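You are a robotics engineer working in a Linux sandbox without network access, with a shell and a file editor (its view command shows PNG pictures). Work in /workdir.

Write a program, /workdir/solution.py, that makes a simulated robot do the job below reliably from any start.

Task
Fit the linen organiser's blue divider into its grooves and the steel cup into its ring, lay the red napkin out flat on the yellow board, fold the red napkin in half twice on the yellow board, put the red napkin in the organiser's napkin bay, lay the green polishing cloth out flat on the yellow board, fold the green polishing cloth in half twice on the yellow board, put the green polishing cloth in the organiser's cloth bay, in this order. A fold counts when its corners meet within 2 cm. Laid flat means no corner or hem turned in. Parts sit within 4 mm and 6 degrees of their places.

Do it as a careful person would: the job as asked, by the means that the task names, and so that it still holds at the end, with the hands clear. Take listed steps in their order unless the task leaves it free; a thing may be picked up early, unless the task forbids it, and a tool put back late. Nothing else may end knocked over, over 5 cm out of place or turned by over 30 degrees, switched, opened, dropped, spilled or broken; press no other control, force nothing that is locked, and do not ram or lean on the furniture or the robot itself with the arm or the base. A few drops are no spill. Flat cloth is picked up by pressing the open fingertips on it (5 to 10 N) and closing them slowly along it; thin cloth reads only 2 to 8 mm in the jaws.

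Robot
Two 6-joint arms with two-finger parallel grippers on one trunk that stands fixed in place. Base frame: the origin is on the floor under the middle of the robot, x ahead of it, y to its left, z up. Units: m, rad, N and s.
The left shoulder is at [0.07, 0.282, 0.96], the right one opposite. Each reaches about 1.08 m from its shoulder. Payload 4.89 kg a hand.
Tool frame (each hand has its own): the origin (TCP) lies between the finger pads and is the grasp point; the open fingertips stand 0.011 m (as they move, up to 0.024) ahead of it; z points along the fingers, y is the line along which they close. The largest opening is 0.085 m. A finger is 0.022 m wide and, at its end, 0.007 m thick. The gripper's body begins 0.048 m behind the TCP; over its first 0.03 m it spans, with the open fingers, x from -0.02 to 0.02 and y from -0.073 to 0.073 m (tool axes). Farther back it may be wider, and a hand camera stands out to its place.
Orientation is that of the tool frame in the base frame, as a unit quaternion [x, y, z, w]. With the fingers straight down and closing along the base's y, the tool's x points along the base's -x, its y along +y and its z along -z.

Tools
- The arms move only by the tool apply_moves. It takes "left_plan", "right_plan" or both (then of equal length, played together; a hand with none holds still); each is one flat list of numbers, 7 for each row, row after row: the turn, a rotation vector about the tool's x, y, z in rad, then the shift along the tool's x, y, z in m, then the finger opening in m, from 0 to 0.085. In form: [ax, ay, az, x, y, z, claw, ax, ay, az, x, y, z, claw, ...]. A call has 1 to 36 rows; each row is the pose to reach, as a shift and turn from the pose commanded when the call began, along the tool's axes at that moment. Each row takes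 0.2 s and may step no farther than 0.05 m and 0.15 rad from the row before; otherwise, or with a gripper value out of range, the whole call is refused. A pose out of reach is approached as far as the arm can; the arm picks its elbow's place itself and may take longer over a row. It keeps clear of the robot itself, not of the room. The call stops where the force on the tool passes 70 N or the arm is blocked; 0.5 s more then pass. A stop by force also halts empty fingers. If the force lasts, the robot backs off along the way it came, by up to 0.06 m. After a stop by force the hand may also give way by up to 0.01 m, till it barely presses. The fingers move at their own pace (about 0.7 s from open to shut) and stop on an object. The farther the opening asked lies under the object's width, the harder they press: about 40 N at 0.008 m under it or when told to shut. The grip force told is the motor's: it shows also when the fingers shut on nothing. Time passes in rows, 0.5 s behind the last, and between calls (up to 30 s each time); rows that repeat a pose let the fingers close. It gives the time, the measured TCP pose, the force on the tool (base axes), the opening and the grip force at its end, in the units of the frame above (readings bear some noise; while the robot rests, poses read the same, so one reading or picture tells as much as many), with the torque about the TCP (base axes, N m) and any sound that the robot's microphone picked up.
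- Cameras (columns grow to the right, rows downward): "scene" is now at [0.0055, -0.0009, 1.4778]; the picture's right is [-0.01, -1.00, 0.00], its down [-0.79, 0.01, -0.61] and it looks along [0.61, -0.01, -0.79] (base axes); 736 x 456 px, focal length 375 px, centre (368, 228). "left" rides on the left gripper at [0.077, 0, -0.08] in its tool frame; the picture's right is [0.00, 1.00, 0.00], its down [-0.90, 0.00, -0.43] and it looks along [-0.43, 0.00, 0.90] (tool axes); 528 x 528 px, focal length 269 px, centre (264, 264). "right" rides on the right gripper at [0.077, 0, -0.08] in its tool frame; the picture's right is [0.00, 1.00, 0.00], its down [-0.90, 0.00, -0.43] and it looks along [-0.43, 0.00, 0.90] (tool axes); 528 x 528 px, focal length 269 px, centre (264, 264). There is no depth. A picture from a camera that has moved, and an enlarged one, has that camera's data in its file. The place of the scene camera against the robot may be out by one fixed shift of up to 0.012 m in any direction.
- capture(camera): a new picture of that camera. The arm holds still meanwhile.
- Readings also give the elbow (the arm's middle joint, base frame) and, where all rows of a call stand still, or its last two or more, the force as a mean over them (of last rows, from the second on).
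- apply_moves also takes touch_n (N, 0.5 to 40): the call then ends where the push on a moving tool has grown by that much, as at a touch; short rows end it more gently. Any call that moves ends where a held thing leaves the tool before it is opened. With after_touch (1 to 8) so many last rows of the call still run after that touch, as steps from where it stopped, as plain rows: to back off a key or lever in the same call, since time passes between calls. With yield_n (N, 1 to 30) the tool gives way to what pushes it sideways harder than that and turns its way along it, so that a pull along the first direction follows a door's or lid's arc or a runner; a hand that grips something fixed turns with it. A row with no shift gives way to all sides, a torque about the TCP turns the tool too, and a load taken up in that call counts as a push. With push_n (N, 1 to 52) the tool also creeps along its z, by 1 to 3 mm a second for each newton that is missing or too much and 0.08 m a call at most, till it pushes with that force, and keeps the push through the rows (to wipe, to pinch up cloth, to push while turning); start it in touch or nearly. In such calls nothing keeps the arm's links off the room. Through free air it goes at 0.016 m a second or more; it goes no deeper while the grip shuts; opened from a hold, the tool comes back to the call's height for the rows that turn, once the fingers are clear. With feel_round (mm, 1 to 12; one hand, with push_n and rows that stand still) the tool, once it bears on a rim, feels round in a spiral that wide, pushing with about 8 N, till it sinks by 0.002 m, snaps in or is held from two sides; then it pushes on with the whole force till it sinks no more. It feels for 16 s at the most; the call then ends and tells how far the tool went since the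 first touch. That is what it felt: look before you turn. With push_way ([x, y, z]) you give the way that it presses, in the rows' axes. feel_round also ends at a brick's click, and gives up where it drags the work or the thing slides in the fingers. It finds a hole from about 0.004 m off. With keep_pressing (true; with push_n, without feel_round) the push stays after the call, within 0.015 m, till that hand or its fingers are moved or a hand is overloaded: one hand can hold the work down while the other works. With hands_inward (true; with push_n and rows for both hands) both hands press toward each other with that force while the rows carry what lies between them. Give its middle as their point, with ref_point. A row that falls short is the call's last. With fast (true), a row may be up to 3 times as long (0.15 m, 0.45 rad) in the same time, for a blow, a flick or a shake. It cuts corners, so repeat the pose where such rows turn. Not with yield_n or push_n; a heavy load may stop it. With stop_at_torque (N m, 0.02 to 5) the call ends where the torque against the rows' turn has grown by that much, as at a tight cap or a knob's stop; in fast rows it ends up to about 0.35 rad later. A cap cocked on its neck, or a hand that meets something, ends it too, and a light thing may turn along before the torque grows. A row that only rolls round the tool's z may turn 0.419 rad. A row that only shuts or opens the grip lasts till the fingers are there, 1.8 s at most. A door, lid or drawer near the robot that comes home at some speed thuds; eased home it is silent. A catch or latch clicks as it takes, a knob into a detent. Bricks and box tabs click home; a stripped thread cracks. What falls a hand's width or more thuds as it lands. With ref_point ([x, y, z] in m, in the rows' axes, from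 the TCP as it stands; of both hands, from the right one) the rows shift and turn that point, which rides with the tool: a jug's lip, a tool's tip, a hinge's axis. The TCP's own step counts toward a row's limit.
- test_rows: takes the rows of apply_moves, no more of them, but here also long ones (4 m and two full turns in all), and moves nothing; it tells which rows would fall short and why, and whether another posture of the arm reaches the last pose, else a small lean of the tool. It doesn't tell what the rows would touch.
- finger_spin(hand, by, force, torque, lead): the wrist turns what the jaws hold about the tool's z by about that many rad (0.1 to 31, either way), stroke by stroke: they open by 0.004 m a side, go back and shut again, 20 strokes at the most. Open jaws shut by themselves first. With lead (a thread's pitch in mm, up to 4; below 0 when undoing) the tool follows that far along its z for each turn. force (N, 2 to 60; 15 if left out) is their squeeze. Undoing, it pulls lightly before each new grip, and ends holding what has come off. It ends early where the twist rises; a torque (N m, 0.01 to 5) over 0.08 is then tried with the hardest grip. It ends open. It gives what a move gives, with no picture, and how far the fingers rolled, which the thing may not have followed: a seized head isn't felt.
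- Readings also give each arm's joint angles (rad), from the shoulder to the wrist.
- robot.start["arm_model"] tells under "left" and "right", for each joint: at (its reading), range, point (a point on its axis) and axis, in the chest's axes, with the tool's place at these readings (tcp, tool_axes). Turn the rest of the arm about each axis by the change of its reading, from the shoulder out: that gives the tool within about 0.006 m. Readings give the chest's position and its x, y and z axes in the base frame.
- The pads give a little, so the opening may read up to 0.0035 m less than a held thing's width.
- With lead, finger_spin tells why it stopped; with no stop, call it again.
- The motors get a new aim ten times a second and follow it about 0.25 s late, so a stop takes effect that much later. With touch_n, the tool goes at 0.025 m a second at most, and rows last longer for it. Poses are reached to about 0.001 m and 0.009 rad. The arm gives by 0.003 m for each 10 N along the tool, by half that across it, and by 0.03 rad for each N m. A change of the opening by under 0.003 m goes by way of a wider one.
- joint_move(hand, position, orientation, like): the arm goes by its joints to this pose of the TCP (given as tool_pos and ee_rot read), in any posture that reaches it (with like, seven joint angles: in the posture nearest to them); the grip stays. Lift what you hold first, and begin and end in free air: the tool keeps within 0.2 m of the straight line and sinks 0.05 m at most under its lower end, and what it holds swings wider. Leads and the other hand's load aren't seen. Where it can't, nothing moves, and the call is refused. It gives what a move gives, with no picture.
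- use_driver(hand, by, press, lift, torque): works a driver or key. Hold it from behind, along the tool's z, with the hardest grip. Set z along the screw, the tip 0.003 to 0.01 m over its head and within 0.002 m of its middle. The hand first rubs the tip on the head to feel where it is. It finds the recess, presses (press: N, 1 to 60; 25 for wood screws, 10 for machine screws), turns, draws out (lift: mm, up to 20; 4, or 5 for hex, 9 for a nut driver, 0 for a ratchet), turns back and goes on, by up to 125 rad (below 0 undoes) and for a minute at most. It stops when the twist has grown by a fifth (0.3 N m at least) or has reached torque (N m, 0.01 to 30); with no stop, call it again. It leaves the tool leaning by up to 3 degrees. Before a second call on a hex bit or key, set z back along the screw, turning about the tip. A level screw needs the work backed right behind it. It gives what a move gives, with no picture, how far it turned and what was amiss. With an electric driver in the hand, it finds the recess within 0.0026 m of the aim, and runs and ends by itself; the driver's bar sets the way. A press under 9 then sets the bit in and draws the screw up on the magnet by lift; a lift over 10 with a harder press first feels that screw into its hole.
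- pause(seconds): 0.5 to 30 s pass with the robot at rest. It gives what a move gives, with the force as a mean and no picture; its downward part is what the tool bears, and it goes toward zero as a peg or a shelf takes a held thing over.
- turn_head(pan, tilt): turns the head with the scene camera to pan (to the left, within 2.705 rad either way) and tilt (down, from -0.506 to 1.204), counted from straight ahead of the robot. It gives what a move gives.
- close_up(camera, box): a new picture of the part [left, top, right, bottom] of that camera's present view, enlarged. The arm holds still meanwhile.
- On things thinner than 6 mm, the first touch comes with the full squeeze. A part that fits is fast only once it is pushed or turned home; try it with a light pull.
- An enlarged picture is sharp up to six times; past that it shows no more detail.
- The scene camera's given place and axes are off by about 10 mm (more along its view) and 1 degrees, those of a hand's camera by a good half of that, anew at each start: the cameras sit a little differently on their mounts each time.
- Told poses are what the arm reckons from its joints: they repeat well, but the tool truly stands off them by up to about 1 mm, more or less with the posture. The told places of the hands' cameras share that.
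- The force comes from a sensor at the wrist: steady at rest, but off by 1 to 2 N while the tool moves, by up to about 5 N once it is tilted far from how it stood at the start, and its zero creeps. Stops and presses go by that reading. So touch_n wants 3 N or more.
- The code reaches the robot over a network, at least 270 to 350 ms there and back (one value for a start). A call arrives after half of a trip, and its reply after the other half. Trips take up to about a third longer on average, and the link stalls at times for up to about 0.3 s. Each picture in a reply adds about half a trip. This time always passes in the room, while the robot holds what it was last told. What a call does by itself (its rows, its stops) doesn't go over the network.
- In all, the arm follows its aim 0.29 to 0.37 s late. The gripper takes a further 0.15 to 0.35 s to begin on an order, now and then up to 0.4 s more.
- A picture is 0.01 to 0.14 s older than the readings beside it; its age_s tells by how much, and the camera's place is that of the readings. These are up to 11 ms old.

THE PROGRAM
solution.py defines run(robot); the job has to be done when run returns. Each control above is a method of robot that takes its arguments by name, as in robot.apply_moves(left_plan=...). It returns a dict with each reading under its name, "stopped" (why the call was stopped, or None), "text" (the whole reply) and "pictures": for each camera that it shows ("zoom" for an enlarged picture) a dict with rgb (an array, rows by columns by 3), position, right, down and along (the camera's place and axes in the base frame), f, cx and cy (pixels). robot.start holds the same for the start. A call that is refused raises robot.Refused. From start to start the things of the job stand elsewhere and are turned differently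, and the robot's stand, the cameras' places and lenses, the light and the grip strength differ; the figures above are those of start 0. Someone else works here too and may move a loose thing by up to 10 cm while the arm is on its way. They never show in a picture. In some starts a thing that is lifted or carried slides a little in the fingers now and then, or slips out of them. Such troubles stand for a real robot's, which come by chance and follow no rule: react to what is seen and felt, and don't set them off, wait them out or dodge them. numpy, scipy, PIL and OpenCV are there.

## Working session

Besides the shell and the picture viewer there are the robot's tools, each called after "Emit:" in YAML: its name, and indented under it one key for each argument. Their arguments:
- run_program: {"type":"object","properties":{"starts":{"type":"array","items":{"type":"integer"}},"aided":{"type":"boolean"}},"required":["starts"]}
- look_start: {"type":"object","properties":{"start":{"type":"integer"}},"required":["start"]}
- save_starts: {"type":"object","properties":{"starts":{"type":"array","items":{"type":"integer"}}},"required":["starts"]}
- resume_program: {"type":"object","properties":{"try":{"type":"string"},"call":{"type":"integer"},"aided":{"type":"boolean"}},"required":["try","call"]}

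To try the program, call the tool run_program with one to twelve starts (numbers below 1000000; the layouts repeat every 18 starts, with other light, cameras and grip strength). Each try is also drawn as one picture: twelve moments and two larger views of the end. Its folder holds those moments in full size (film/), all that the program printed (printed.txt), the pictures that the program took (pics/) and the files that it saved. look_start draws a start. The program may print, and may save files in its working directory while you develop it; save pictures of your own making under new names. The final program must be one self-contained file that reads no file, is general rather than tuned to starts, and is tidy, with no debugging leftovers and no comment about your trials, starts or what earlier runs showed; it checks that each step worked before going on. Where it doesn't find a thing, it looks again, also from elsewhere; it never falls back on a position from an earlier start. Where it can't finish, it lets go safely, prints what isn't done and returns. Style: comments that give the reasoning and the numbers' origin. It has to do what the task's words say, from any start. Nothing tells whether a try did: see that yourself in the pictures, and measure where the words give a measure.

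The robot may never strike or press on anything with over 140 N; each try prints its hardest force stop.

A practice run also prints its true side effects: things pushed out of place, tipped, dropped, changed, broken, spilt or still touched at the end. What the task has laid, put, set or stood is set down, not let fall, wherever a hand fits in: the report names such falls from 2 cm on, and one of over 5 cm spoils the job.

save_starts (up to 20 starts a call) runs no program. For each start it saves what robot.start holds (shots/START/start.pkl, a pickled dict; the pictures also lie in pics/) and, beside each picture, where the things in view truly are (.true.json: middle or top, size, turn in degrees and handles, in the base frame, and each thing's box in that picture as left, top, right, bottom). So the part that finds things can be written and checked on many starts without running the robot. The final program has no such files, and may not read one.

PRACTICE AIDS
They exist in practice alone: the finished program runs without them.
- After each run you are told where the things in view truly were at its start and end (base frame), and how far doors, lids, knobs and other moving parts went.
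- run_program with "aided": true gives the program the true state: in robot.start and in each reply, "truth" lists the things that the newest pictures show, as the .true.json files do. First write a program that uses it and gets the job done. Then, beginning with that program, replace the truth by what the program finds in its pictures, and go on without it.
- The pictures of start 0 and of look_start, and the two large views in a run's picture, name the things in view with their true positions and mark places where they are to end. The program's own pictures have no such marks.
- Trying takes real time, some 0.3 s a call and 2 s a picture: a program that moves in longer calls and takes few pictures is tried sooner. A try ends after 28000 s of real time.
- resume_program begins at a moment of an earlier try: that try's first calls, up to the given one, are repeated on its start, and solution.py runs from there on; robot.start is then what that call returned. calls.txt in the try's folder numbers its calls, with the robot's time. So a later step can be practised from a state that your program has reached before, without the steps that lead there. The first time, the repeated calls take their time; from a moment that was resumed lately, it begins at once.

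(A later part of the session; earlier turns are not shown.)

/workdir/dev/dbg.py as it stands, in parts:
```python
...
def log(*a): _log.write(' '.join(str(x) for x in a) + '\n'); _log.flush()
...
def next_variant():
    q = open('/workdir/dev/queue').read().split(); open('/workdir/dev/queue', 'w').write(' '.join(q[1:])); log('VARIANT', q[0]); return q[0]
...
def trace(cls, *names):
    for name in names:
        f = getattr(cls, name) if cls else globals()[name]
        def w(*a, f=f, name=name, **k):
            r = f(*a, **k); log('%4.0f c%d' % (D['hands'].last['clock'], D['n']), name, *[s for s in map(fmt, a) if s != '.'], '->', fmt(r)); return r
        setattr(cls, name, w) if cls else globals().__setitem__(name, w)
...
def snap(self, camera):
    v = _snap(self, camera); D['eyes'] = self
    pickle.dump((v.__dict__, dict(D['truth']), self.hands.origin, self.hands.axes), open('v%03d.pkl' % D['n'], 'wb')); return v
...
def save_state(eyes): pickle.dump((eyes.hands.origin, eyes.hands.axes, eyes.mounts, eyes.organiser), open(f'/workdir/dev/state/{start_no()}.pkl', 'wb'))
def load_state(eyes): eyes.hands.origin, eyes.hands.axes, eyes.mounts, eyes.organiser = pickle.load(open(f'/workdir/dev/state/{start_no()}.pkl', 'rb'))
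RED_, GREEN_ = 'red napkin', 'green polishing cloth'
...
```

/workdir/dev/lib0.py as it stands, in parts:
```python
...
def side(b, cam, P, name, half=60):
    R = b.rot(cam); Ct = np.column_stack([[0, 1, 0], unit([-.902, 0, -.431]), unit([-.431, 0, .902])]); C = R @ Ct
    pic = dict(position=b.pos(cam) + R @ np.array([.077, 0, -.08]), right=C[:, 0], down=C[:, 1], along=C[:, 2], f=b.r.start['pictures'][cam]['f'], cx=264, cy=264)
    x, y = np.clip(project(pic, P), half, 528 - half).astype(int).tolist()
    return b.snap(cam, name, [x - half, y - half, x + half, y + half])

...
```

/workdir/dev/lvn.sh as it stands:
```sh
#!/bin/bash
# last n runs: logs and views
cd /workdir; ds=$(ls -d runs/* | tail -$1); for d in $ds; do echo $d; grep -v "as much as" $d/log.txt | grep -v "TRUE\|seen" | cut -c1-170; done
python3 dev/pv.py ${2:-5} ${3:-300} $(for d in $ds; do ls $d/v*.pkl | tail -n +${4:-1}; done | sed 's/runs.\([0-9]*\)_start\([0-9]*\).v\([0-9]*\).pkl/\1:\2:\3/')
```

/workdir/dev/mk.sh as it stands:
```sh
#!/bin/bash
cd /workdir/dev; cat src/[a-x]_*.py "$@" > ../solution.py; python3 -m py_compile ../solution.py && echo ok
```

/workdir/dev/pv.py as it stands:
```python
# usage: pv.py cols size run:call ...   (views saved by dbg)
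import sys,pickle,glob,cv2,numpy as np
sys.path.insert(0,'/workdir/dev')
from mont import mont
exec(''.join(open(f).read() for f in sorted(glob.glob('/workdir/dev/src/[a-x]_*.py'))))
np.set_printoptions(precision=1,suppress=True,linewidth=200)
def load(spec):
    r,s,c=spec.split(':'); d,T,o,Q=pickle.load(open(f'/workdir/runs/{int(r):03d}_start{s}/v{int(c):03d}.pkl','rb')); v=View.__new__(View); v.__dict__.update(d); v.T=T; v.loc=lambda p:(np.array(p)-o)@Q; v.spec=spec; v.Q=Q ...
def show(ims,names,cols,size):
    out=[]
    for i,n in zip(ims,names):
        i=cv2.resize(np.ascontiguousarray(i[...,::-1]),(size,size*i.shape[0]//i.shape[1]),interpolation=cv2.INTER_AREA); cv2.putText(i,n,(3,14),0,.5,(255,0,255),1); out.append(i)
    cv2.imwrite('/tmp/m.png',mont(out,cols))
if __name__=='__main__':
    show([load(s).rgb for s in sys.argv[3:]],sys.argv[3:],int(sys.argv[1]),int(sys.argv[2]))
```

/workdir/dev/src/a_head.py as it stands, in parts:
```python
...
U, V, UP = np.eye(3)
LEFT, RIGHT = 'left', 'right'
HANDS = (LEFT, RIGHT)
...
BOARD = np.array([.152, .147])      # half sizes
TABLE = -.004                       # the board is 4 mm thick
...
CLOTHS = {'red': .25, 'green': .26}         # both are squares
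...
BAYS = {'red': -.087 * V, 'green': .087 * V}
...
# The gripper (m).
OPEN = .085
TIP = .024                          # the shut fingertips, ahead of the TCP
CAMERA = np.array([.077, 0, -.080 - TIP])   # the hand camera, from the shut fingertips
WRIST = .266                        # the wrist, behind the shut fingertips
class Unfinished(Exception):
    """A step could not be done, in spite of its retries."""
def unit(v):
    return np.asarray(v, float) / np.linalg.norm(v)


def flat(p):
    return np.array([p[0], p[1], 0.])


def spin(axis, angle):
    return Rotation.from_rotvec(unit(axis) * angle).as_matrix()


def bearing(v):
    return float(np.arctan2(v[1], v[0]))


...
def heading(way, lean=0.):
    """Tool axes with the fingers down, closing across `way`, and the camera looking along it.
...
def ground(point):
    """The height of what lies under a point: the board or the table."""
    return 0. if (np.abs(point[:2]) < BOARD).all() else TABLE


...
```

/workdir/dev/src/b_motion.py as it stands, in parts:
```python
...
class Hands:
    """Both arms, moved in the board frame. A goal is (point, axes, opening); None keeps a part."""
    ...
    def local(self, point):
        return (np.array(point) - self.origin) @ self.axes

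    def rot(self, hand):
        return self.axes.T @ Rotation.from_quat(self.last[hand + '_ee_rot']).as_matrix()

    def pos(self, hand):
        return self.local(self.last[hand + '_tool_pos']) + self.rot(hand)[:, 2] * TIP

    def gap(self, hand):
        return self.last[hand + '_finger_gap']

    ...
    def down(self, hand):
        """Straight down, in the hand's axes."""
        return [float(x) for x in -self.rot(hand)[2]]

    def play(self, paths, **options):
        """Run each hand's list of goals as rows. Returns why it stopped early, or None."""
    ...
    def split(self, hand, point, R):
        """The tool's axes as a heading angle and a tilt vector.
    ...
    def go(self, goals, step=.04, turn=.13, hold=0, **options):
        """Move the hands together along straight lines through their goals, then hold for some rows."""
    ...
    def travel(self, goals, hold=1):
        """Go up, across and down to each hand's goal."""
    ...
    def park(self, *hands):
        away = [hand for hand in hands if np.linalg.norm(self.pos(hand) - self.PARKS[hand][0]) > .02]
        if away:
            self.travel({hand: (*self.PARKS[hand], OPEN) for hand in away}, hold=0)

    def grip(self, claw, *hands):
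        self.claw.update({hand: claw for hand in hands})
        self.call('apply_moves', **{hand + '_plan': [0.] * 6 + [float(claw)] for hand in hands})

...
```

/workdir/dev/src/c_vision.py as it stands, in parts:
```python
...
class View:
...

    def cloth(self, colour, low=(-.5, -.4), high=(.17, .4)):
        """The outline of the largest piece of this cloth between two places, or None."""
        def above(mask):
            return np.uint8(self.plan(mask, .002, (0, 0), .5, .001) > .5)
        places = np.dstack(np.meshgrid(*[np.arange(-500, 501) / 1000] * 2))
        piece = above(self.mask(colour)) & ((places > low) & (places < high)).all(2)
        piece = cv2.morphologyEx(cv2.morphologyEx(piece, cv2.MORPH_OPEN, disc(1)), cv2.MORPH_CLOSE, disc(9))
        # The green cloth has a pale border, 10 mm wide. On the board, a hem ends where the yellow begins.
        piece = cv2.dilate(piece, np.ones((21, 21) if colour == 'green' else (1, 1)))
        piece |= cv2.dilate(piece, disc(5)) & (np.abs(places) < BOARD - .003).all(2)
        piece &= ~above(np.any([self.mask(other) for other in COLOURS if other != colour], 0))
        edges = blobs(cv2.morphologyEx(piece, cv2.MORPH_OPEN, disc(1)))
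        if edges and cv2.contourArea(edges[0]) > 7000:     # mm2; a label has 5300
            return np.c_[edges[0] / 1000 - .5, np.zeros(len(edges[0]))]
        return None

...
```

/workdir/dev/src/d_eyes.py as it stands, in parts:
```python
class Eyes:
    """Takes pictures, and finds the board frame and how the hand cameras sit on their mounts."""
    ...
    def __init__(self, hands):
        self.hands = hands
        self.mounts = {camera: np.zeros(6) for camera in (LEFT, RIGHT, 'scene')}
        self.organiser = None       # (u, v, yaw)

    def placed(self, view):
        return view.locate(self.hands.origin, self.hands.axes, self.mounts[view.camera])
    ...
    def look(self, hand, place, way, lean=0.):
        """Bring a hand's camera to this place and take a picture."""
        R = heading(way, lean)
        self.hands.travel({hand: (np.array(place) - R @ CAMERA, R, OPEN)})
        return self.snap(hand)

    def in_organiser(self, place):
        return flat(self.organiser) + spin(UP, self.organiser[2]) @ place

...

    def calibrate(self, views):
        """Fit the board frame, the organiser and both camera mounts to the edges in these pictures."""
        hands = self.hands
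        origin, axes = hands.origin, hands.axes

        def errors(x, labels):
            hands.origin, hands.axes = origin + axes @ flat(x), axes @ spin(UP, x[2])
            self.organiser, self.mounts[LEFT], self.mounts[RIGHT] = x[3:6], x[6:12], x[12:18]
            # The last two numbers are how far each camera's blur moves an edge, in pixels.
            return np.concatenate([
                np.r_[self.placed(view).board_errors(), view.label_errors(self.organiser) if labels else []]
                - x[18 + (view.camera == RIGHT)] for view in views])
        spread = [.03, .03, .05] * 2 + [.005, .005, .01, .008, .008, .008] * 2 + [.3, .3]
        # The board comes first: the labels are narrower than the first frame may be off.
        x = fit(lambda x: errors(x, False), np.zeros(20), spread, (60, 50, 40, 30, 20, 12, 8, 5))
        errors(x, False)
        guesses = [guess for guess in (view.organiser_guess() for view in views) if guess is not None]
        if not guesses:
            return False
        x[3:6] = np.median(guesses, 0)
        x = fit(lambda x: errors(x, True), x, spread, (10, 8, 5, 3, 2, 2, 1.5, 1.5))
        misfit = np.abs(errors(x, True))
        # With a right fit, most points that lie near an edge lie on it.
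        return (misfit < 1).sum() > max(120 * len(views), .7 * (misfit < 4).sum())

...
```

```bash
cd /workdir; cp dev/src/f_cloths.py dev/old_cloths.py; cat > dev/src/f_cloths.py <<'E'
# ---------------------------------------------------------------- the cloths

def corners_of(outline, angle):
    """The outline's corners, by their sides in the turned frame: (-, -), (+, -), (+, +), (-, +)."""
    return np.array([outline[(outline @ spin(UP, angle) @ way).argmax()] for way in (-U - V, U - V, U + V, V - U)])


def slant(outline, edge):
    """How far most of the outline is turned from the board's edges. What hangs off the table is left out."""
    chords = np.roll(outline, -12, 0) - np.roll(outline, 12, 0)
    chords = chords[(outline[:, 1] > edge + .005) & (outline[:, 0] > outline[:, 0].max() - .2)]
    return np.angle(np.sum((chords[:, 0] + 1j * chords[:, 1]) ** 4)) / 4


def short(claw):
    """How far the fingertips stand behind their shut place at this opening."""
    return TIP - np.interp(claw, (0, .02, .04, .06, OPEN), (TIP, .0237, .0222, .0185, .011))


def rolled(roll):
    """Tool axes with the fingers swung from straight down toward +v, closing in that same plane."""
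    return spin(U, roll) @ heading(U)


class Cloths:
    """Lays out, folds and stows the cloths.

    A pinch leaves a lasting crease, which shortens the cloth and spoils the folds. So a cloth is
    slid till a hem sticks out over the table's edge, and is taken there with a finger on each face.
    """

    OVERHANG = .022     # a longer hem droops too steeply to be scooped up
    BITE = .019         # how much of it comes between the pads

    def __init__(self, hands, eyes):
        self.hands, self.eyes = hands, eyes

    def find(self, colour, first=RIGHT):
        """The cloth's outline. The right camera sees all of the board, the left one the table before it."""
        stations = {RIGHT: ((0, -.11, .34), V), LEFT: ((-.30, 0, .33), U)}
        for hand in sorted(HANDS, key=lambda hand: hand != first):
            self.hands.park(*set(HANDS) - {hand})
            outline = self.eyes.look(hand, *stations[hand]).cloth(colour)
            if outline is not None:
                return outline
        raise Unfinished(f'the {colour} cloth was not found')

    def slide(self, hand, point, R, legs):
        """Press the open fingertips on a point, and draw the cloth along. Each leg is (place, turn)."""
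        hands = self.hands
        hands.park(*set(HANDS) - {hand})
        point = flat(point) + UP * (ground(point) - short(OPEN))
        hands.travel({hand: (point + UP * .08, R, OPEN)}, hold=0)
        hands.go({hand: [(point + UP * height, R, OPEN) for height in (.04, .025, .015, .009, .005)]}, hold=1)
        stops = [np.r_[hands.pos(hand)[:2], 0]] * 4
        for place, angle in legs:
            change = np.r_[place[:2], angle] - stops[-1]
            rows = int(max(np.linalg.norm(change[:2]) / .012, abs(change[2]) / .06)) + 2
            stops += list(stops[-1] + np.outer(np.arange(1, rows + 1) / rows, change))
        stops += stops[-1:]
        for first in range(0, len(stops), 36):
            height = UP * hands.pos(hand)[2]
            hands.play({hand: [(flat(stop) + height, spin(UP, stop[2]) @ R, OPEN) for stop in stops[first:first + 36]]},
                       push_n=5)
        hands.go({hand: (hands.pos(hand) + UP * .05, None, None)}, step=.025)

    def scoop(self, hand, u):
        """Take the hem that sticks out over the table's edge. True if the fingers hold it.

        Shut on straight, the drooping hem would buckle. So the lower finger first rises along the
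        table's face till it carries the hem, and then stays where it is while the upper one comes down.
        """
        hands, R, claw = self.hands, rolled(1.), .06

        def lower_tip(v, z, claw):
            tip = np.array([u, self.eyes.edge + v, TABLE + z])
            return tip + R[:, 2] * short(claw) + np.cross(U, R[:, 2]) * claw / 2, R, claw
        hands.travel({hand: lower_tip(-.028, -.028, claw)}, hold=0)
        hands.go({hand: lower_tip(-.004, -.028, claw)}, step=.01, hold=1)
        hands.go({hand: [lower_tip(-.004, 0, claw)] + [lower_tip(-.003, .001, left) for left in np.linspace(.05, 0, 6)]},
                 step=.008, hold=1)
        hands.grip(0, hand)
        return hands.gap(hand) > .0005

    def draw_out(self, *holding):
        """Open a little, and draw the lower finger out from under the hem."""
        hands = self.hands
        hands.grip(.012, *holding)
        back = {hand: unit(flat(-hands.rot(hand)[:, 2])) for hand in holding}
        hands.go({hand: [(hands.pos(hand) + back[hand] * x + UP * z, None, None) for x, z in ((.03, .003), (.04, .04))]
                  for hand in holding}, step=.008)

    def make_way(self, u):
        """Swing the right arm's shoulder out of the place where the left wrist goes to scoop."""
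        self.hands.travel({RIGHT: (np.array([u, .03, .15]), rolled(.9), .06)}, hold=0)

    def lift_corner(self, u):
        """A hem that meets the board's edge squarely jams there. Led by one corner, it rides up aslant."""
        self.make_way(.11)
        edge = self.eyes.edge
        if self.scoop(LEFT, u):
            stops = ((0, .002, .02, .9, 0), (.01, .04, .08, .7, 0), (.08, .05, .08, .7, .24), (.135, .07, .016, .9, .4))
            self.hands.go({LEFT: [(np.array([u + x, edge + y, z]), spin(UP, yaw) @ rolled(roll), None)
                                  for x, y, z, roll, yaw in stops]}, step=.012)
        self.draw_out(LEFT)

    def lay_out(self, colour):
        """Bring the open cloth to the middle of the board. Returns its corners."""
        size, edge, hand = CLOTHS[colour], self.eyes.edge, LEFT
        for _ in range(14):
            outline = self.find(colour, hand)
            corners = corners_of(outline, slant(outline, edge))
            angle = bearing(corners[2] - corners[1]) - np.pi / 2
            turn = spin(UP, angle)
            middle = corners[1] + turn @ (V - U) * size / 2
            hand = RIGHT
            if outline[:, 0].min() > -.2 and outline[:, 1].min() > edge - .012:
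                middle, angle = self.pose(corners)
                if np.abs(middle).max() < .012 and abs(angle) < .06:
                    return corners
                self.slide(RIGHT, middle, spin(UP, angle) @ heading(V), [(0 * U, -angle)])
            elif middle[0] > -.1:
                self.slide(RIGHT, middle, turn @ heading(V), [(0 * U, -angle)])
            elif self.rides_up(outline, middle):
                # The fingers cannot climb the edge either, so they press on the part that is over it.
                u = max(middle[0], -BOARD[0] + .014)
                across = np.clip(outline[np.abs(outline[:, 0] - u - .01) < .001, 1], -BOARD[1], BOARD[1])
                point = np.array([u, (across.min() + across.max()) / 2, 0])
                self.slide(RIGHT, point, heading(U), [(point + U * .09, 0), (turn.T @ (point - middle), -angle)])
            else:
                # Square it up, 2 cm clear of the board.
                clear = np.array([min(middle[0], -BOARD[0] - .02 - size / 2), middle[1], 0])
                hand = LEFT
                if corners[1][1] < edge - .012:     # it hangs down, and may be much longer than it looks
                    self.slide(LEFT, middle, turn @ heading(U), [(clear + V * .035, -angle)])
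                    continue
                end = np.array([clear[0], edge - self.OVERHANG + size / 2, 0])
                self.slide(LEFT, middle, turn @ heading(U), [(clear, -angle), (end, -angle)])
                self.lift_corner(end[0] + size / 2 - .02)
                hand = RIGHT
        raise Unfinished(f'the {colour} cloth would not lie flat on the board')

    @staticmethod
    def pose(corners):
        """The middle of four corners, and how far their sides are turned."""
        sides = np.roll(corners, -1, 0) - corners
        return corners.mean(0), bearing(sides[0] - sides[2] + np.cross(sides[1] - sides[3], UP))

    @staticmethod
    def rides_up(outline, middle):
        """Whether the cloth can be drawn onto the board: its front is on it, or meets its edge aslant."""
        rows = (outline[np.abs(outline[:, 1] - v) < .002, 0] for v in np.arange(-.14, .145, .02))
        front = np.array([row.max() for row in rows if len(row)])
        jams = (front[1:] < -BOARD[0] + .01) & (np.abs(np.diff(front)) < .006)
        return middle[1] < .04 and not jams.any() and (front > -BOARD[0] + .026).sum() > 5

    def carry(self, grips, stops, step=.02, hold=0):
        """Move the hands, each at its own u, through stops of (v, z, roll)."""
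        return self.hands.go({hand: [(np.array([u, v, z]), rolled(roll), None) for v, z, roll in stops]
                              for hand, u in grips.items()}, step=step, hold=hold)

    def fold(self, grips, size):
        """Take the hem at the table's edge, and lay the cloth down so that this hem ends on the other."""
        hands, edge = self.hands, self.eyes.edge
        if LEFT in grips:
            self.make_way(grips[RIGHT])
            self.scoop(LEFT, grips[LEFT])
            self.carry({LEFT: grips[LEFT]}, [(edge, .004, .5)])
        self.scoop(RIGHT, grips[RIGHT])
        hang, hem = size - self.BITE, -size / 4
        # Drawn in over the table's edge, the free hem is stroked backward and cannot turn under.
        self.carry(grips, [(edge + .007, .03, .5), (-.12, .15, .4), (-.12, hang + .02, .3), (edge - .033, hang + .02, .3),
                           (edge - .033, hang - .035, .3)], hold=2)
        self.carry(grips, [(hem + .048, hang - .035, .3), (hem + .138, hang - .123, .3)], .013, 1)
        self.carry(grips, [(hem + .04, .035, .9)], .012, 1)
        self.eyes.snap(RIGHT)
        self.carry(grips, [(hem + .023, .019, .9)], .01, 1)
        self.draw_out(*grips)

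    def fold_once(self, colour, corners):
        size, (middle, angle) = CLOTHS[colour], self.pose(corners)
        end = np.array([.01, self.eyes.edge - self.OVERHANG + size / 2, 0])
        self.slide(RIGHT, middle, spin(UP, angle) @ heading(V), [(end, -angle)])
        self.fold({LEFT: end[0] - size / 2 + .018, RIGHT: end[0] + size / 2 - .018}, size)
        return corners_of(self.find(colour), 0)

    def fold_again(self, colour, corners):
        size, (middle, angle) = CLOTHS[colour], self.pose(corners)
        end = np.array([.05, self.eyes.edge - self.OVERHANG + size / 2, 0])
        quarter = -angle - np.pi / 2
        self.slide(RIGHT, middle, spin(UP, angle) @ heading(V), [(.03 * U, quarter), (end, quarter)])
        self.fold({RIGHT: end[0] - .005}, size)
        return corners_of(self.find(colour), 0)

    def stow(self, colour, corners):
        size, (middle, _), edge = CLOTHS[colour], self.pose(corners), self.eyes.edge
        hem, angle = (corners[0] + corners[1]) / 2, bearing(corners[1] - corners[0])
        end = np.array([.05, edge - self.OVERHANG - .002 + .065, 0])
        self.slide(RIGHT, hem + spin(UP, angle) @ V * .065, spin(UP, angle) @ heading(V), [(end, -angle)])
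        self.scoop(RIGHT, end[0] - .005)
        self.carry({RIGHT: end[0] - .005}, [(edge + .007, .03, .9), (-.14, .18, .45)])
        self.eyes.snap(RIGHT)
        u, v, _ = self.eyes.in_organiser(BAYS[colour]) - U * .005
        hang, roll = size / 2 - self.BITE, .45 if colour == 'red' else .3
        self.carry({RIGHT: u}, [(v + .045, .18, roll)], hold=2)
        self.carry({RIGHT: u}, [(v + .045, hang, roll), (v + .01, hang - .01, roll)], .01)
        self.eyes.snap(RIGHT)
        self.carry({RIGHT: u}, [(v - .02, hang - .045, roll), (v - .03, .025, roll)], .01)
        self.eyes.snap(RIGHT)
        self.hands.grip(.012, RIGHT)
        self.carry({RIGHT: u}, [(v - .04, .055, roll), (v - .04, .1, roll)], .008)
        return self.eyes.look(RIGHT, np.array([u, v - .12, .27]), V).cloth(colour, (u - .1, v - .1), (u + .1, v + .1))

E
python3 - <<'E'
s=open('/workdir/dev/src/d_eyes.py').read()
s=s.replace("        self.organiser = None       # (u, v, yaw)\n","        self.organiser = None       # (u, v, yaw)\n        self.edge = None            # the v of the table's front edge\n")
s=s.replace("    def calibrate(self, views):",'''    def touch_edge(self):
        """Feel for the table's front edge with the shut fingertips, from the open side."""
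        hands, R = self.hands, spin(U, 1.) @ heading(U)
        hands.travel({RIGHT: (np.array([.12, -BOARD[1] - .07, TABLE - .016]), R, 0.)})
        if not hands.go({RIGHT: (hands.pos(RIGHT) + V * .07, None, None)}, step=.004, touch_n=4):
            raise Unfinished("the table's edge was not felt before the board")
        # What touches is the upper finger's outer edge.
        self.edge = hands.pos(RIGHT)[1] + FINGER * np.cos(1.)
        hands.go({RIGHT: (hands.pos(RIGHT) - V * .02, None, None)})

    def calibrate(self, views):''')
open('/workdir/dev/src/d_eyes.py','w').write(s)
s=open('/workdir/dev/src/a_head.py').read()
s=s.replace("OPEN = .085\n","OPEN = .085\nFINGER = .007                       # a finger's thickness at its end\n")
open('/workdir/dev/src/a_head.py','w').write(s)
s=open('/workdir/dev/dbg.py').read()
s=s.replace("def load_state(eyes): eyes.hands","def load_state(eyes): eyes.edge = -.177; eyes.hands")
open('/workdir/dev/dbg.py','w').write(s)
E
cat > dev/hooks.py <<'E'
trace(Cloths, 'scoop')
NAME = [RED_]
def tc(tag):
    t = D['truth'].get(NAME[0]); h = D['hands']
    if not t: return
    c = h.local(t['own_corners'])
    log(' ', 'c%d' % D['n'], tag, *['%d,%d,%d' % tuple((x * 1000).round()) for x in c], 'top %d' % round((t['top_z'] - h.origin[2]) * 1000), *['%s %.1f' % (k[0], h.gap(k) * 1000) for k in HANDS if h.gap(k) < .01])
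def after(cls, *names):
    for name in names:
        f = getattr(cls, name)
        def w(*a, f=f, name=name, **k):
            r = f(*a, **k); tc(name); return r
        setattr(cls, name, w)
after(Cloths, 'slide', 'scoop', 'carry', 'draw_out')
def result(tag):
    t = D['truth'].get(NAME[0]); h = D['hands']
    if not t: return
    c = h.local(t['own_corners']); d = lambda i, j: round(1000 * np.linalg.norm(c[i] - c[j]))
    if tag == 'flat': r = min(d(i, (i + 1) % 4) for i in range(4)), min(d(0, 2), d(1, 3))
    elif tag == 'f1': r = d(0, 3), d(1, 2), ' '.join('%d,%d' % tuple(((c[i] - c[j])[:2] * 1000).round()) for i, j in ((0, 3), (1, 2)))
    else: r = max(d(i, j) for i in range(4) for j in range(4)), ' '.join('%d,%d' % tuple(((x - c.mean(0))[:2] * 1000).round()) for x in c)
    log('RES', NAME[0][:3], tag, 'c%d' % D['n'], *r, 'top', round((t['top_z'] - h.origin[2]) * 1000))
def cloth_steps(cloths, colour, first=0):
    NAME[0] = RED_ if colour == 'red' else GREEN_
    corners = corners_of(cloths.find(colour), 0) if first else None
    if first < 1: corners = cloths.lay_out(colour); result('flat')
    if first < 2: corners = cloths.fold_once(colour, corners); result('f1')
    if first < 3: corners = cloths.fold_again(colour, corners); result('f2')
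    cloths.stow(colour, corners); result('bay')
def setup(robot):
    hands = Hands(robot); eyes = Eyes(hands); load_state(eyes); D['hands'] = hands
    for k in HANDS:
        if hands.gap(k) < .008: hands.claw[k] = 0.
    return hands, eyes, Cloths(hands, eyes)
E
cat > dev/x12.py <<'E'
def run(robot):
    hands, eyes, cl = setup(robot)
    try:
        colour, first = next_variant().split(',')
        cloth_steps(cl, colour, int(first))
    except Exception: log(traceback.format_exc()[-400:])
E
dev/mk.sh dbg.py hooks.py x12.py; echo "red,1" > dev/queue
```

```text
ok
```

Emit:
resume_program:
  try: "038_start137"
  call: 115
  aided: true

```text
start 137: the program ran to its end; ended at 427 s after 63 calls; force stops 0; side effects: none; picture: runs/046_start137/film.png
truly, at the start (base frame, m): divider middle [0.793, -0.017, 0.773], turned -44.0 degrees; straw cup middle [0.706, 0.089, 0.775], turned 134.0 degrees; red napkin middle [0.441, -0.019, 0.741], its own corners [[0.259, -0.011, 0.741], [0.426, -0.196, 0.739], [0.615, -0.029, 0.745], [0.447, 0.156, 0.741]], 100% lying open; yellow board top [0.651, -0.151, 0.744], turned -45.0 degrees; organiser's napkin bay top [0.799, -0.371, 0.745], turned -45.0 degrees; green polishing cloth middle [0.555, 0.155, 0.74], its own corners [[0.375, 0.159, 0.711], [0.534, -0.028, 0.742], [0.734, 0.139, 0.741], [0.565, 0.329, 0.718]], 100% lying open; organiser's cloth bay top [0.922, -0.247, 0.745], turned -45.0 degrees; measure leaflet middle [0.885, 0.388, 0.873], turned 45.0 degrees; divider rest middle [0.793, -0.017, 0.75], turned -44.0 degrees; valve spring middle [0.933, 0.028, 0.763], turned 135.0 degrees; linen organiser middle [0.84, -0.288, 0.757], turned -45.0 degrees; plunger middle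 [0.99, 0.085, 0.777], turned 135.0 degrees
truly, at the end (base frame, m): divider middle [0.863, -0.309, 0.772], turned -45.0 degrees; straw cup middle [0.882, -0.123, 0.78], turned 123.0 degrees; red napkin middle [0.802, -0.372, 0.754], its own corners [[0.716, -0.375, 0.75], [0.795, -0.279, 0.746], [0.728, -0.372, 0.762], [0.709, -0.384, 0.769]], 33% lying open; yellow board top [0.651, -0.151, 0.744], turned -45.0 degrees; organiser's napkin bay top [0.8, -0.37, 0.745], turned -45.0 degrees; green polishing cloth middle [0.59, 0.136, 0.741], its own corners [[0.405, 0.181, 0.74], [0.545, -0.039, 0.744], [0.763, 0.089, 0.741], [0.632, 0.312, 0.741]], 100% lying open; organiser's cloth bay top [0.923, -0.247, 0.745], turned -45.0 degrees; linen organiser middle [0.84, -0.288, 0.757], turned -45.0 degrees; divider rest middle [0.808, -0.034, 0.75], turned -46.0 degrees
```

```bash
cd /workdir; dev/lvn.sh 1 4 400 2
```

```text
runs/046_start137
VARIANT red,1
  c6 slide -115,-198,-13 134,-197,-13 137,51,0 -112,53,0 top 2
 288 c11 scoop left -0.097 -> True
  c11 scoop -115,-198,8 133,-198,-13 137,51,0 -113,51,0 top 8 l 1.6
  c12 carry -114,-188,22 133,-199,-13 134,51,0 -115,48,0 top 22 l 1.6
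 298 c16 scoop right 0.117 -> True
  c16 scoop -114,-186,22 132,-199,12 136,48,0 -114,48,0 top 22 l 1.6 r 1.6
  c17 carry -115,-217,216 131,-216,215 136,-215,-35 -112,-215,-36 top 216 l 1.6 r 1.6
  c18 carry -114,70,128 132,67,129 138,-79,0 -112,-80,1 top 129 l 1.6 r 1.6
  c19 carry -115,-39,48 133,-41,49 138,-79,0 -112,-79,1 top 49 l 1.6 r 1.6
  c21 carry -115,-56,33 131,-58,32 138,-79,0 -113,-80,1 top 33 l 1.6 r 1.6
  c23 draw_out -117,-64,0 131,-68,1 138,-79,0 -113,-80,0 top 16
RES red f1 c26 16 12 -4,16 -6,11 top 16
  c31 slide -1,54,0 -3,-192,-7 -13,-196,-14 -16,50,0 top 17
 354 c35 scoop right 0.045 -> True
  c35 scoop -1,53,0 -3,-194,4 -12,-199,3 -16,49,0 top 17 r 2.4
  c36 carry -1,-205,-41 -2,-212,207 -8,-226,207 -13,-202,-38 top 212 r 2.0
  c37 carry -5,-81,0 -3,71,121 -11,62,123 -14,-81,0 top 128 r 2.0
  c38 carry -5,-81,0 -2,-37,39 -10,-44,38 -14,-81,0 top 46 r 2.0
  c40 carry -5,-81,0 -2,-52,24 -11,-57,23 -14,-81,0 top 30 r 2.0
  c42 draw_out -5,-81,0 -1,-52,3 -11,-61,1 -14,-81,0 top 28
RES red f2 c44 32 2,-12 7,17 -3,7 -6,-12 top 28
  c48 slide -5,-198,-14 -1,-173,1 -11,-180,-3 -14,-199,-14 top 22
 403 c52 scoop right 0.045 -> True
  c52 scoop -4,-202,1 -1,-175,1 -12,-182,-1 -13,-203,0 top 24 r 2.7
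  c53 carry -3,-156,189 -19,-111,48 -10,-141,175 -12,-153,194 top 194 r 2.4
  c55 carry 206,-23,192 189,17,52 197,-8,179 197,-21,196 top 197 r 2.4
  c56 carry 208,-62,107 194,11,1 199,-46,94 197,-55,113 top 114 r 2.4
  c58 carry 210,-105,36 192,11,1 210,-91,24 205,-107,32 top 42 r 2.4
  c61 carry 204,-113,5 192,11,1 210,-103,17 205,-124,24 top 37
RES red bay c63 138 1,-31 -11,93 7,-20 2,-42 top 37
```

View /tmp/m.png

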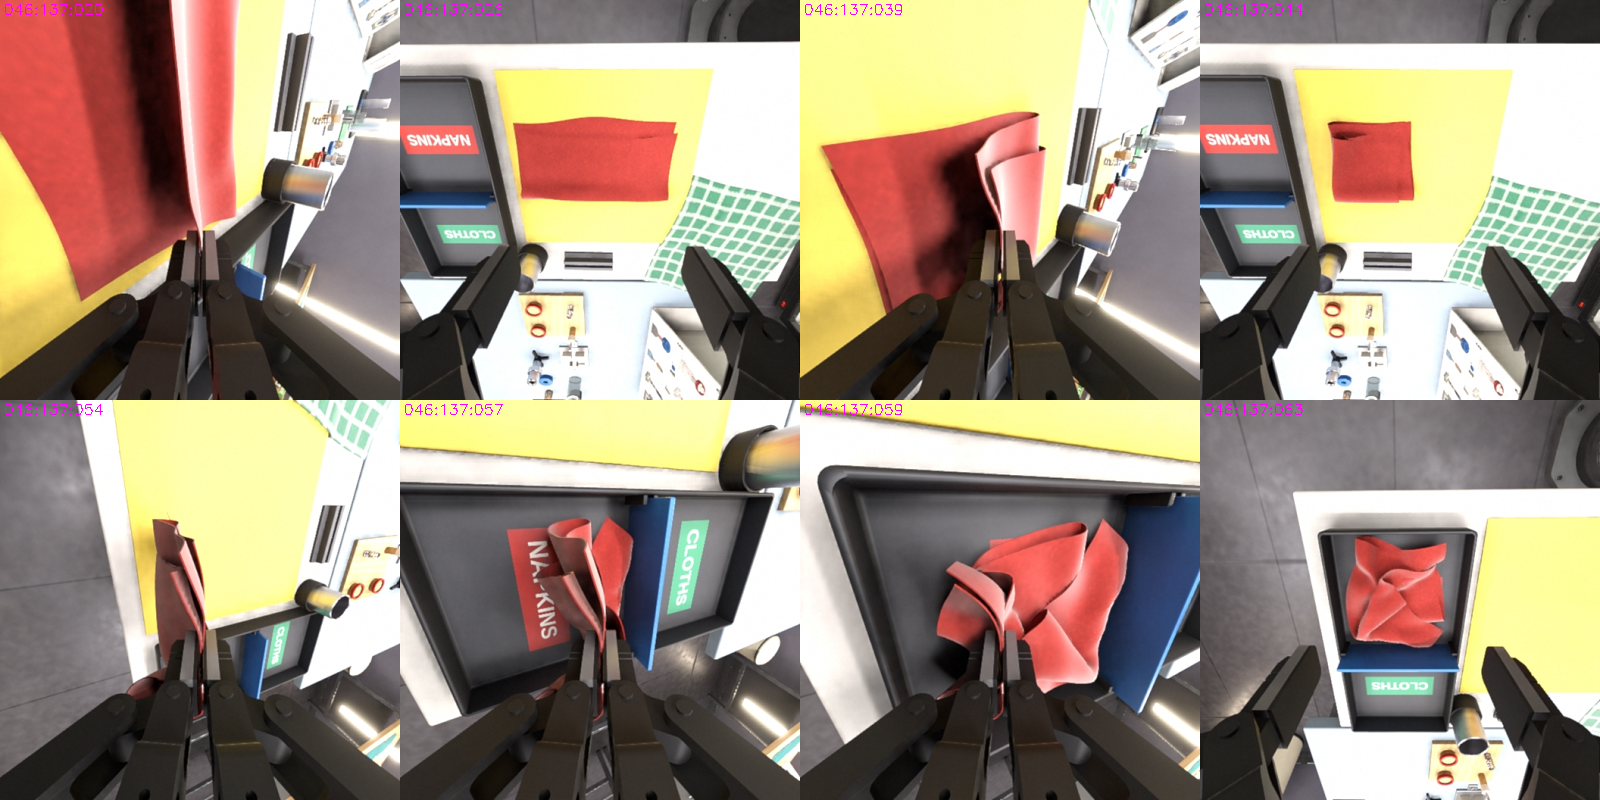

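```bash
cd /workdir; python3 - <<'E'
s=open('/workdir/dev/src/f_cloths.py').read()
a=s.index("    def fold(self, grips, size):")
s=s[:a]+'''    def present(self, colour, corners, u, turn=0.):
        """Turn the cloth, and slide it till its -v hem sticks out over the table's edge. Returns that hem's ends."""
        middle, angle = self.pose(corners)
        corners = np.roll(corners, -1 if turn else 0, 0)
        lengths = np.linalg.norm(corners[[3, 2]] - corners[:2], axis=1)
        end = np.array([u, self.eyes.edge - self.OVERHANG + lengths.mean() / 2, 0])
        for _ in range(4):
            legs = [(u * U, turn - angle)] if turn else []
            self.slide(RIGHT, middle, spin(UP, angle) @ heading(V), legs + [(end, turn - angle)])
            corners, turn = corners_of(self.find(colour), 0), 0.
            # The hem droops, so its place is told by the far side.
            corners[:2, 1] = corners[[3, 2], 1] - lengths
            middle, angle = self.pose(corners)
            if abs(middle[0] - u) < .012 and np.abs(corners[:2, 1] - self.eyes.edge + self.OVERHANG).max() < .006:
                return corners[:2]
        raise Unfinished(f"the {colour} cloth's hem would not come to the table's edge")

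    def fold(self, colour, held, inset):
        """Take the hem by the corners in `held`, and lay the cloth down so that they end on the other hem's."""
        hands, eyes, edge = self.hands, self.eyes, self.eyes.edge
        grips = {hand: corner[0] + inset[hand] for hand, corner in held.items()}
        if LEFT in grips:
            self.make_way(grips[RIGHT])
            self.scoop(LEFT, grips[LEFT])
            self.carry({LEFT: grips[LEFT]}, [(edge, .004, .5)])
        self.scoop(RIGHT, grips[RIGHT])
        hang, hem = CLOTHS[colour] - self.BITE, -CLOTHS[colour] / 4
        # Drawn in over the table's edge, the free hem is stroked backward and cannot turn under.
        self.carry(grips, [(edge + .007, .03, .5), (-.12, .15, .4), (-.12, hang + .02, .3), (edge - .033, hang + .02, .3),
                           (edge - .033, hang - .035, .3)], hold=2)
        self.carry(grips, [(hem + .06, hang - .035, .3), (hem + .15, hang - .123, .3), (hem + .085, .07, .35)], .013, 2)
        shifts = {}
        for hand, corner in held.items():
            outline = eyes.snap(hand).cloth(colour, (corner[0] - .15, hem - .05), (corner[0] + .15, hem + .08))
            free = corners_of(outline, 0)[0 if inset[hand] > 0 else 1]
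            shifts[hand] = free - corner
        across = np.mean([shift[0] for shift in shifts.values()])
        hands.go({hand: [(np.array([grips[hand] + across, edge + shift[1] + v, z]), rolled(.9), None)
                         for v, z in ((.02, .035), (.003, .019))] for hand, shift in shifts.items()}, step=.01, hold=1)
        self.draw_out(*grips)
        return corners_of(self.find(colour), 0)

    def fold_once(self, colour, corners):
        left, right = self.present(colour, corners, .01)
        return self.fold(colour, {LEFT: left, RIGHT: right}, {LEFT: .018, RIGHT: -.018})

    def fold_again(self, colour, corners):
        corner = self.present(colour, corners, .05, -np.pi / 2)[0]
        return self.fold(colour, {RIGHT: corner}, {RIGHT: .055})

    def stow(self, colour, corners):
        size, edge = CLOTHS[colour], self.eyes.edge
        left, right = self.present(colour, corners, .05)
        grip = left[0] + .055
        self.scoop(RIGHT, grip)
        self.carry({RIGHT: grip}, [(edge + .007, .03, .9), (-.14, .18, .45)])
        self.eyes.snap(RIGHT)
        u, v, _ = self.eyes.in_organiser(BAYS[colour]) + U * (grip - (left + right)[0] / 2)
'''+s[s.index("        hang, roll = size / 2"):]
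open('/workdir/dev/src/f_cloths.py','w').write(s)
s=open('/workdir/dev/src/c_vision.py').read()
s=s.replace("cv2.contourArea(edges[0]) > 7000:     # mm2; a label has 5300","cv2.contourArea(edges[0]) > least:").replace("def cloth(self, colour, low=(-.5, -.4), high=(.17, .4)):","def cloth(self, colour, low=(-.5, -.4), high=(.17, .4), least=7000):")
open('/workdir/dev/src/c_vision.py','w').write(s)
s=open('/workdir/dev/src/f_cloths.py').read()
s=s.replace("(corner[0] + .15, hem + .08))","(corner[0] + .15, hem + .08), 2000)")
open('/workdir/dev/src/f_cloths.py','w').write(s)
s=open('/workdir/dev/hooks.py').read()
s=s.replace("trace(Cloths, 'scoop')","trace(Cloths, 'present')").replace("after(Cloths, 'slide', 'scoop', 'carry', 'draw_out')","""after(Cloths, 'slide', 'scoop', 'draw_out')
_co = corners_of
def corners_of(o, a):
    c = _co(o, a); log('     seen', *['%d,%d' % tuple((x[:2] * 1000).round()) for x in c]); return c""")
open('/workdir/dev/hooks.py','w').write(s)
E
sed -i 's/| grep -v "TRUE\\|seen" //' dev/lvn.sh; dev/mk.sh dbg.py hooks.py x12.py; echo "red,1" > dev/queue
```

```text
ok
```

Emit:
resume_program:
  try: "038_start137"
  call: 115
  aided: true

```text
start 137: the program ran to its end; ended at 452 s after 74 calls; force stops 0; side effects: none; picture: runs/047_start137/film.png
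truly, at the start (base frame, m): divider middle [0.793, -0.017, 0.773], turned -44.0 degrees; straw cup middle [0.706, 0.089, 0.775], turned 134.0 degrees; red napkin middle [0.441, -0.019, 0.741], its own corners [[0.259, -0.011, 0.741], [0.426, -0.196, 0.739], [0.615, -0.029, 0.745], [0.447, 0.156, 0.741]], 100% lying open; yellow board top [0.651, -0.151, 0.744], turned -45.0 degrees; organiser's napkin bay top [0.799, -0.371, 0.745], turned -45.0 degrees; green polishing cloth middle [0.555, 0.155, 0.74], its own corners [[0.375, 0.159, 0.711], [0.534, -0.028, 0.742], [0.734, 0.139, 0.741], [0.565, 0.329, 0.718]], 100% lying open; organiser's cloth bay top [0.922, -0.247, 0.745], turned -45.0 degrees; measure leaflet middle [0.885, 0.388, 0.873], turned 45.0 degrees; divider rest middle [0.793, -0.017, 0.75], turned -44.0 degrees; valve spring middle [0.933, 0.028, 0.763], turned 135.0 degrees; linen organiser middle [0.84, -0.288, 0.757], turned -45.0 degrees; plunger middle [0.99, 0.085, 0.777], turned 135.0 degrees
truly, at the end (base frame, m): divider middle [0.863, -0.309, 0.772], turned -45.0 degrees; straw cup middle [0.882, -0.123, 0.78], turned 123.0 degrees; red napkin middle [0.79, -0.385, 0.75], its own corners [[0.705, -0.394, 0.758], [0.71, -0.373, 0.75], [0.712, -0.377, 0.749], [0.712, -0.401, 0.753]], 28% lying open; yellow board top [0.651, -0.151, 0.744], turned -45.0 degrees; organiser's napkin bay top [0.8, -0.37, 0.745], turned -45.0 degrees; green polishing cloth middle [0.59, 0.136, 0.741], its own corners [[0.405, 0.181, 0.74], [0.545, -0.039, 0.744], [0.763, 0.089, 0.741], [0.632, 0.312, 0.741]], 100% lying open; organiser's cloth bay top [0.923, -0.247, 0.745], turned -45.0 degrees; linen organiser middle [0.84, -0.288, 0.757], turned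 -45.0 degrees; divider rest middle [0.808, -0.034, 0.75], turned -46.0 degrees
```

```bash
cd /workdir; dev/lvn.sh 1 4 400 2
```

```text
runs/047_start137
VARIANT red,1
     seen -119,-129 125,-122 121,126 -124,118
  c6 slide -116,-197,-12 134,-197,-12 136,52,0 -113,53,0 top 2
     seen -110,-193 128,-190 134,52 -113,52
 276 c8 present red [-119.0,-129.0,0.0,125.0,-122.0,0.0,121.0,126.0,0.0,-124.0,118.0,0.0] 0.01 -> [-110.0,-195.1,0.0,128.0,-196.0,0.0]
  c13 scoop -115,-197,9 133,-198,-13 133,52,0 -117,48,0 top 9 l 1.6
  c18 scoop -114,-188,22 132,-199,11 137,47,0 -113,48,0 top 22 l 1.6 r 2.0
     seen -113,-65 23,-73 13,8 -111,20
     seen -11,-62 135,-61 139,21 -22,18
  c25 draw_out -111,-71,0 135,-65,0 136,-64,0 -114,-63,0 top 15
     seen -109,-68 134,-62 143,62 -115,60
RES red f1 c28 9 1 3,-8 -1,-1 top 15
  c33 slide -18,50,0 -12,-195,-9 -11,-194,-14 -10,53,0 top 15
     seen -10,-191 110,-195 109,57 -17,49
 353 c35 present red [-109.0,-68.0,0.0,134.0,-62.0,0.0,143.0,62.0,0.0,-115.0,60.0,0.0] 0.05 -1.571 -> [-10.0,-194.1,0.0,110.0,-201.0,0.0]
  c39 scoop -18,50,0 -11,-197,1 -10,-197,0 -10,52,0 top 15 r 2.4
     seen -16,-63 117,-65 115,20 -12,20
  c45 draw_out -17,-65,0 -20,-58,1 -18,-60,0 -3,-71,1 top 24
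     seen -16,-63 104,-70 111,53 -16,55
RES red f2 c47 21 -3,-2 -5,5 -3,3 11,-7 top 24
  c51 slide -9,-197,-13 -13,-192,-5 -10,-193,-9 5,-202,-15 top 23
     seen -11,-189 110,-201 117,-83 -10,-83
  c57 slide -8,-196,-12 -13,-190,-5 -8,-192,-8 6,-201,-13 top 22
     seen -11,-187 111,-199 117,-79 -11,-80
 417 c59 present red [-16.0,-63.0,0.0,104.0,-70.0,0.0,111.0,53.0,0.0,-16.0,55.0,0.0] 0.05 -> [-11.0,-198.0,0.0,111.0,-202.2,0.0]
  c63 scoop -6,-201,1 -11,-196,3 -8,-196,1 8,-204,6 top 23 r 3.6
RES red bay c74 28 2,-9 -9,10 -5,8 12,-9 top 19
```

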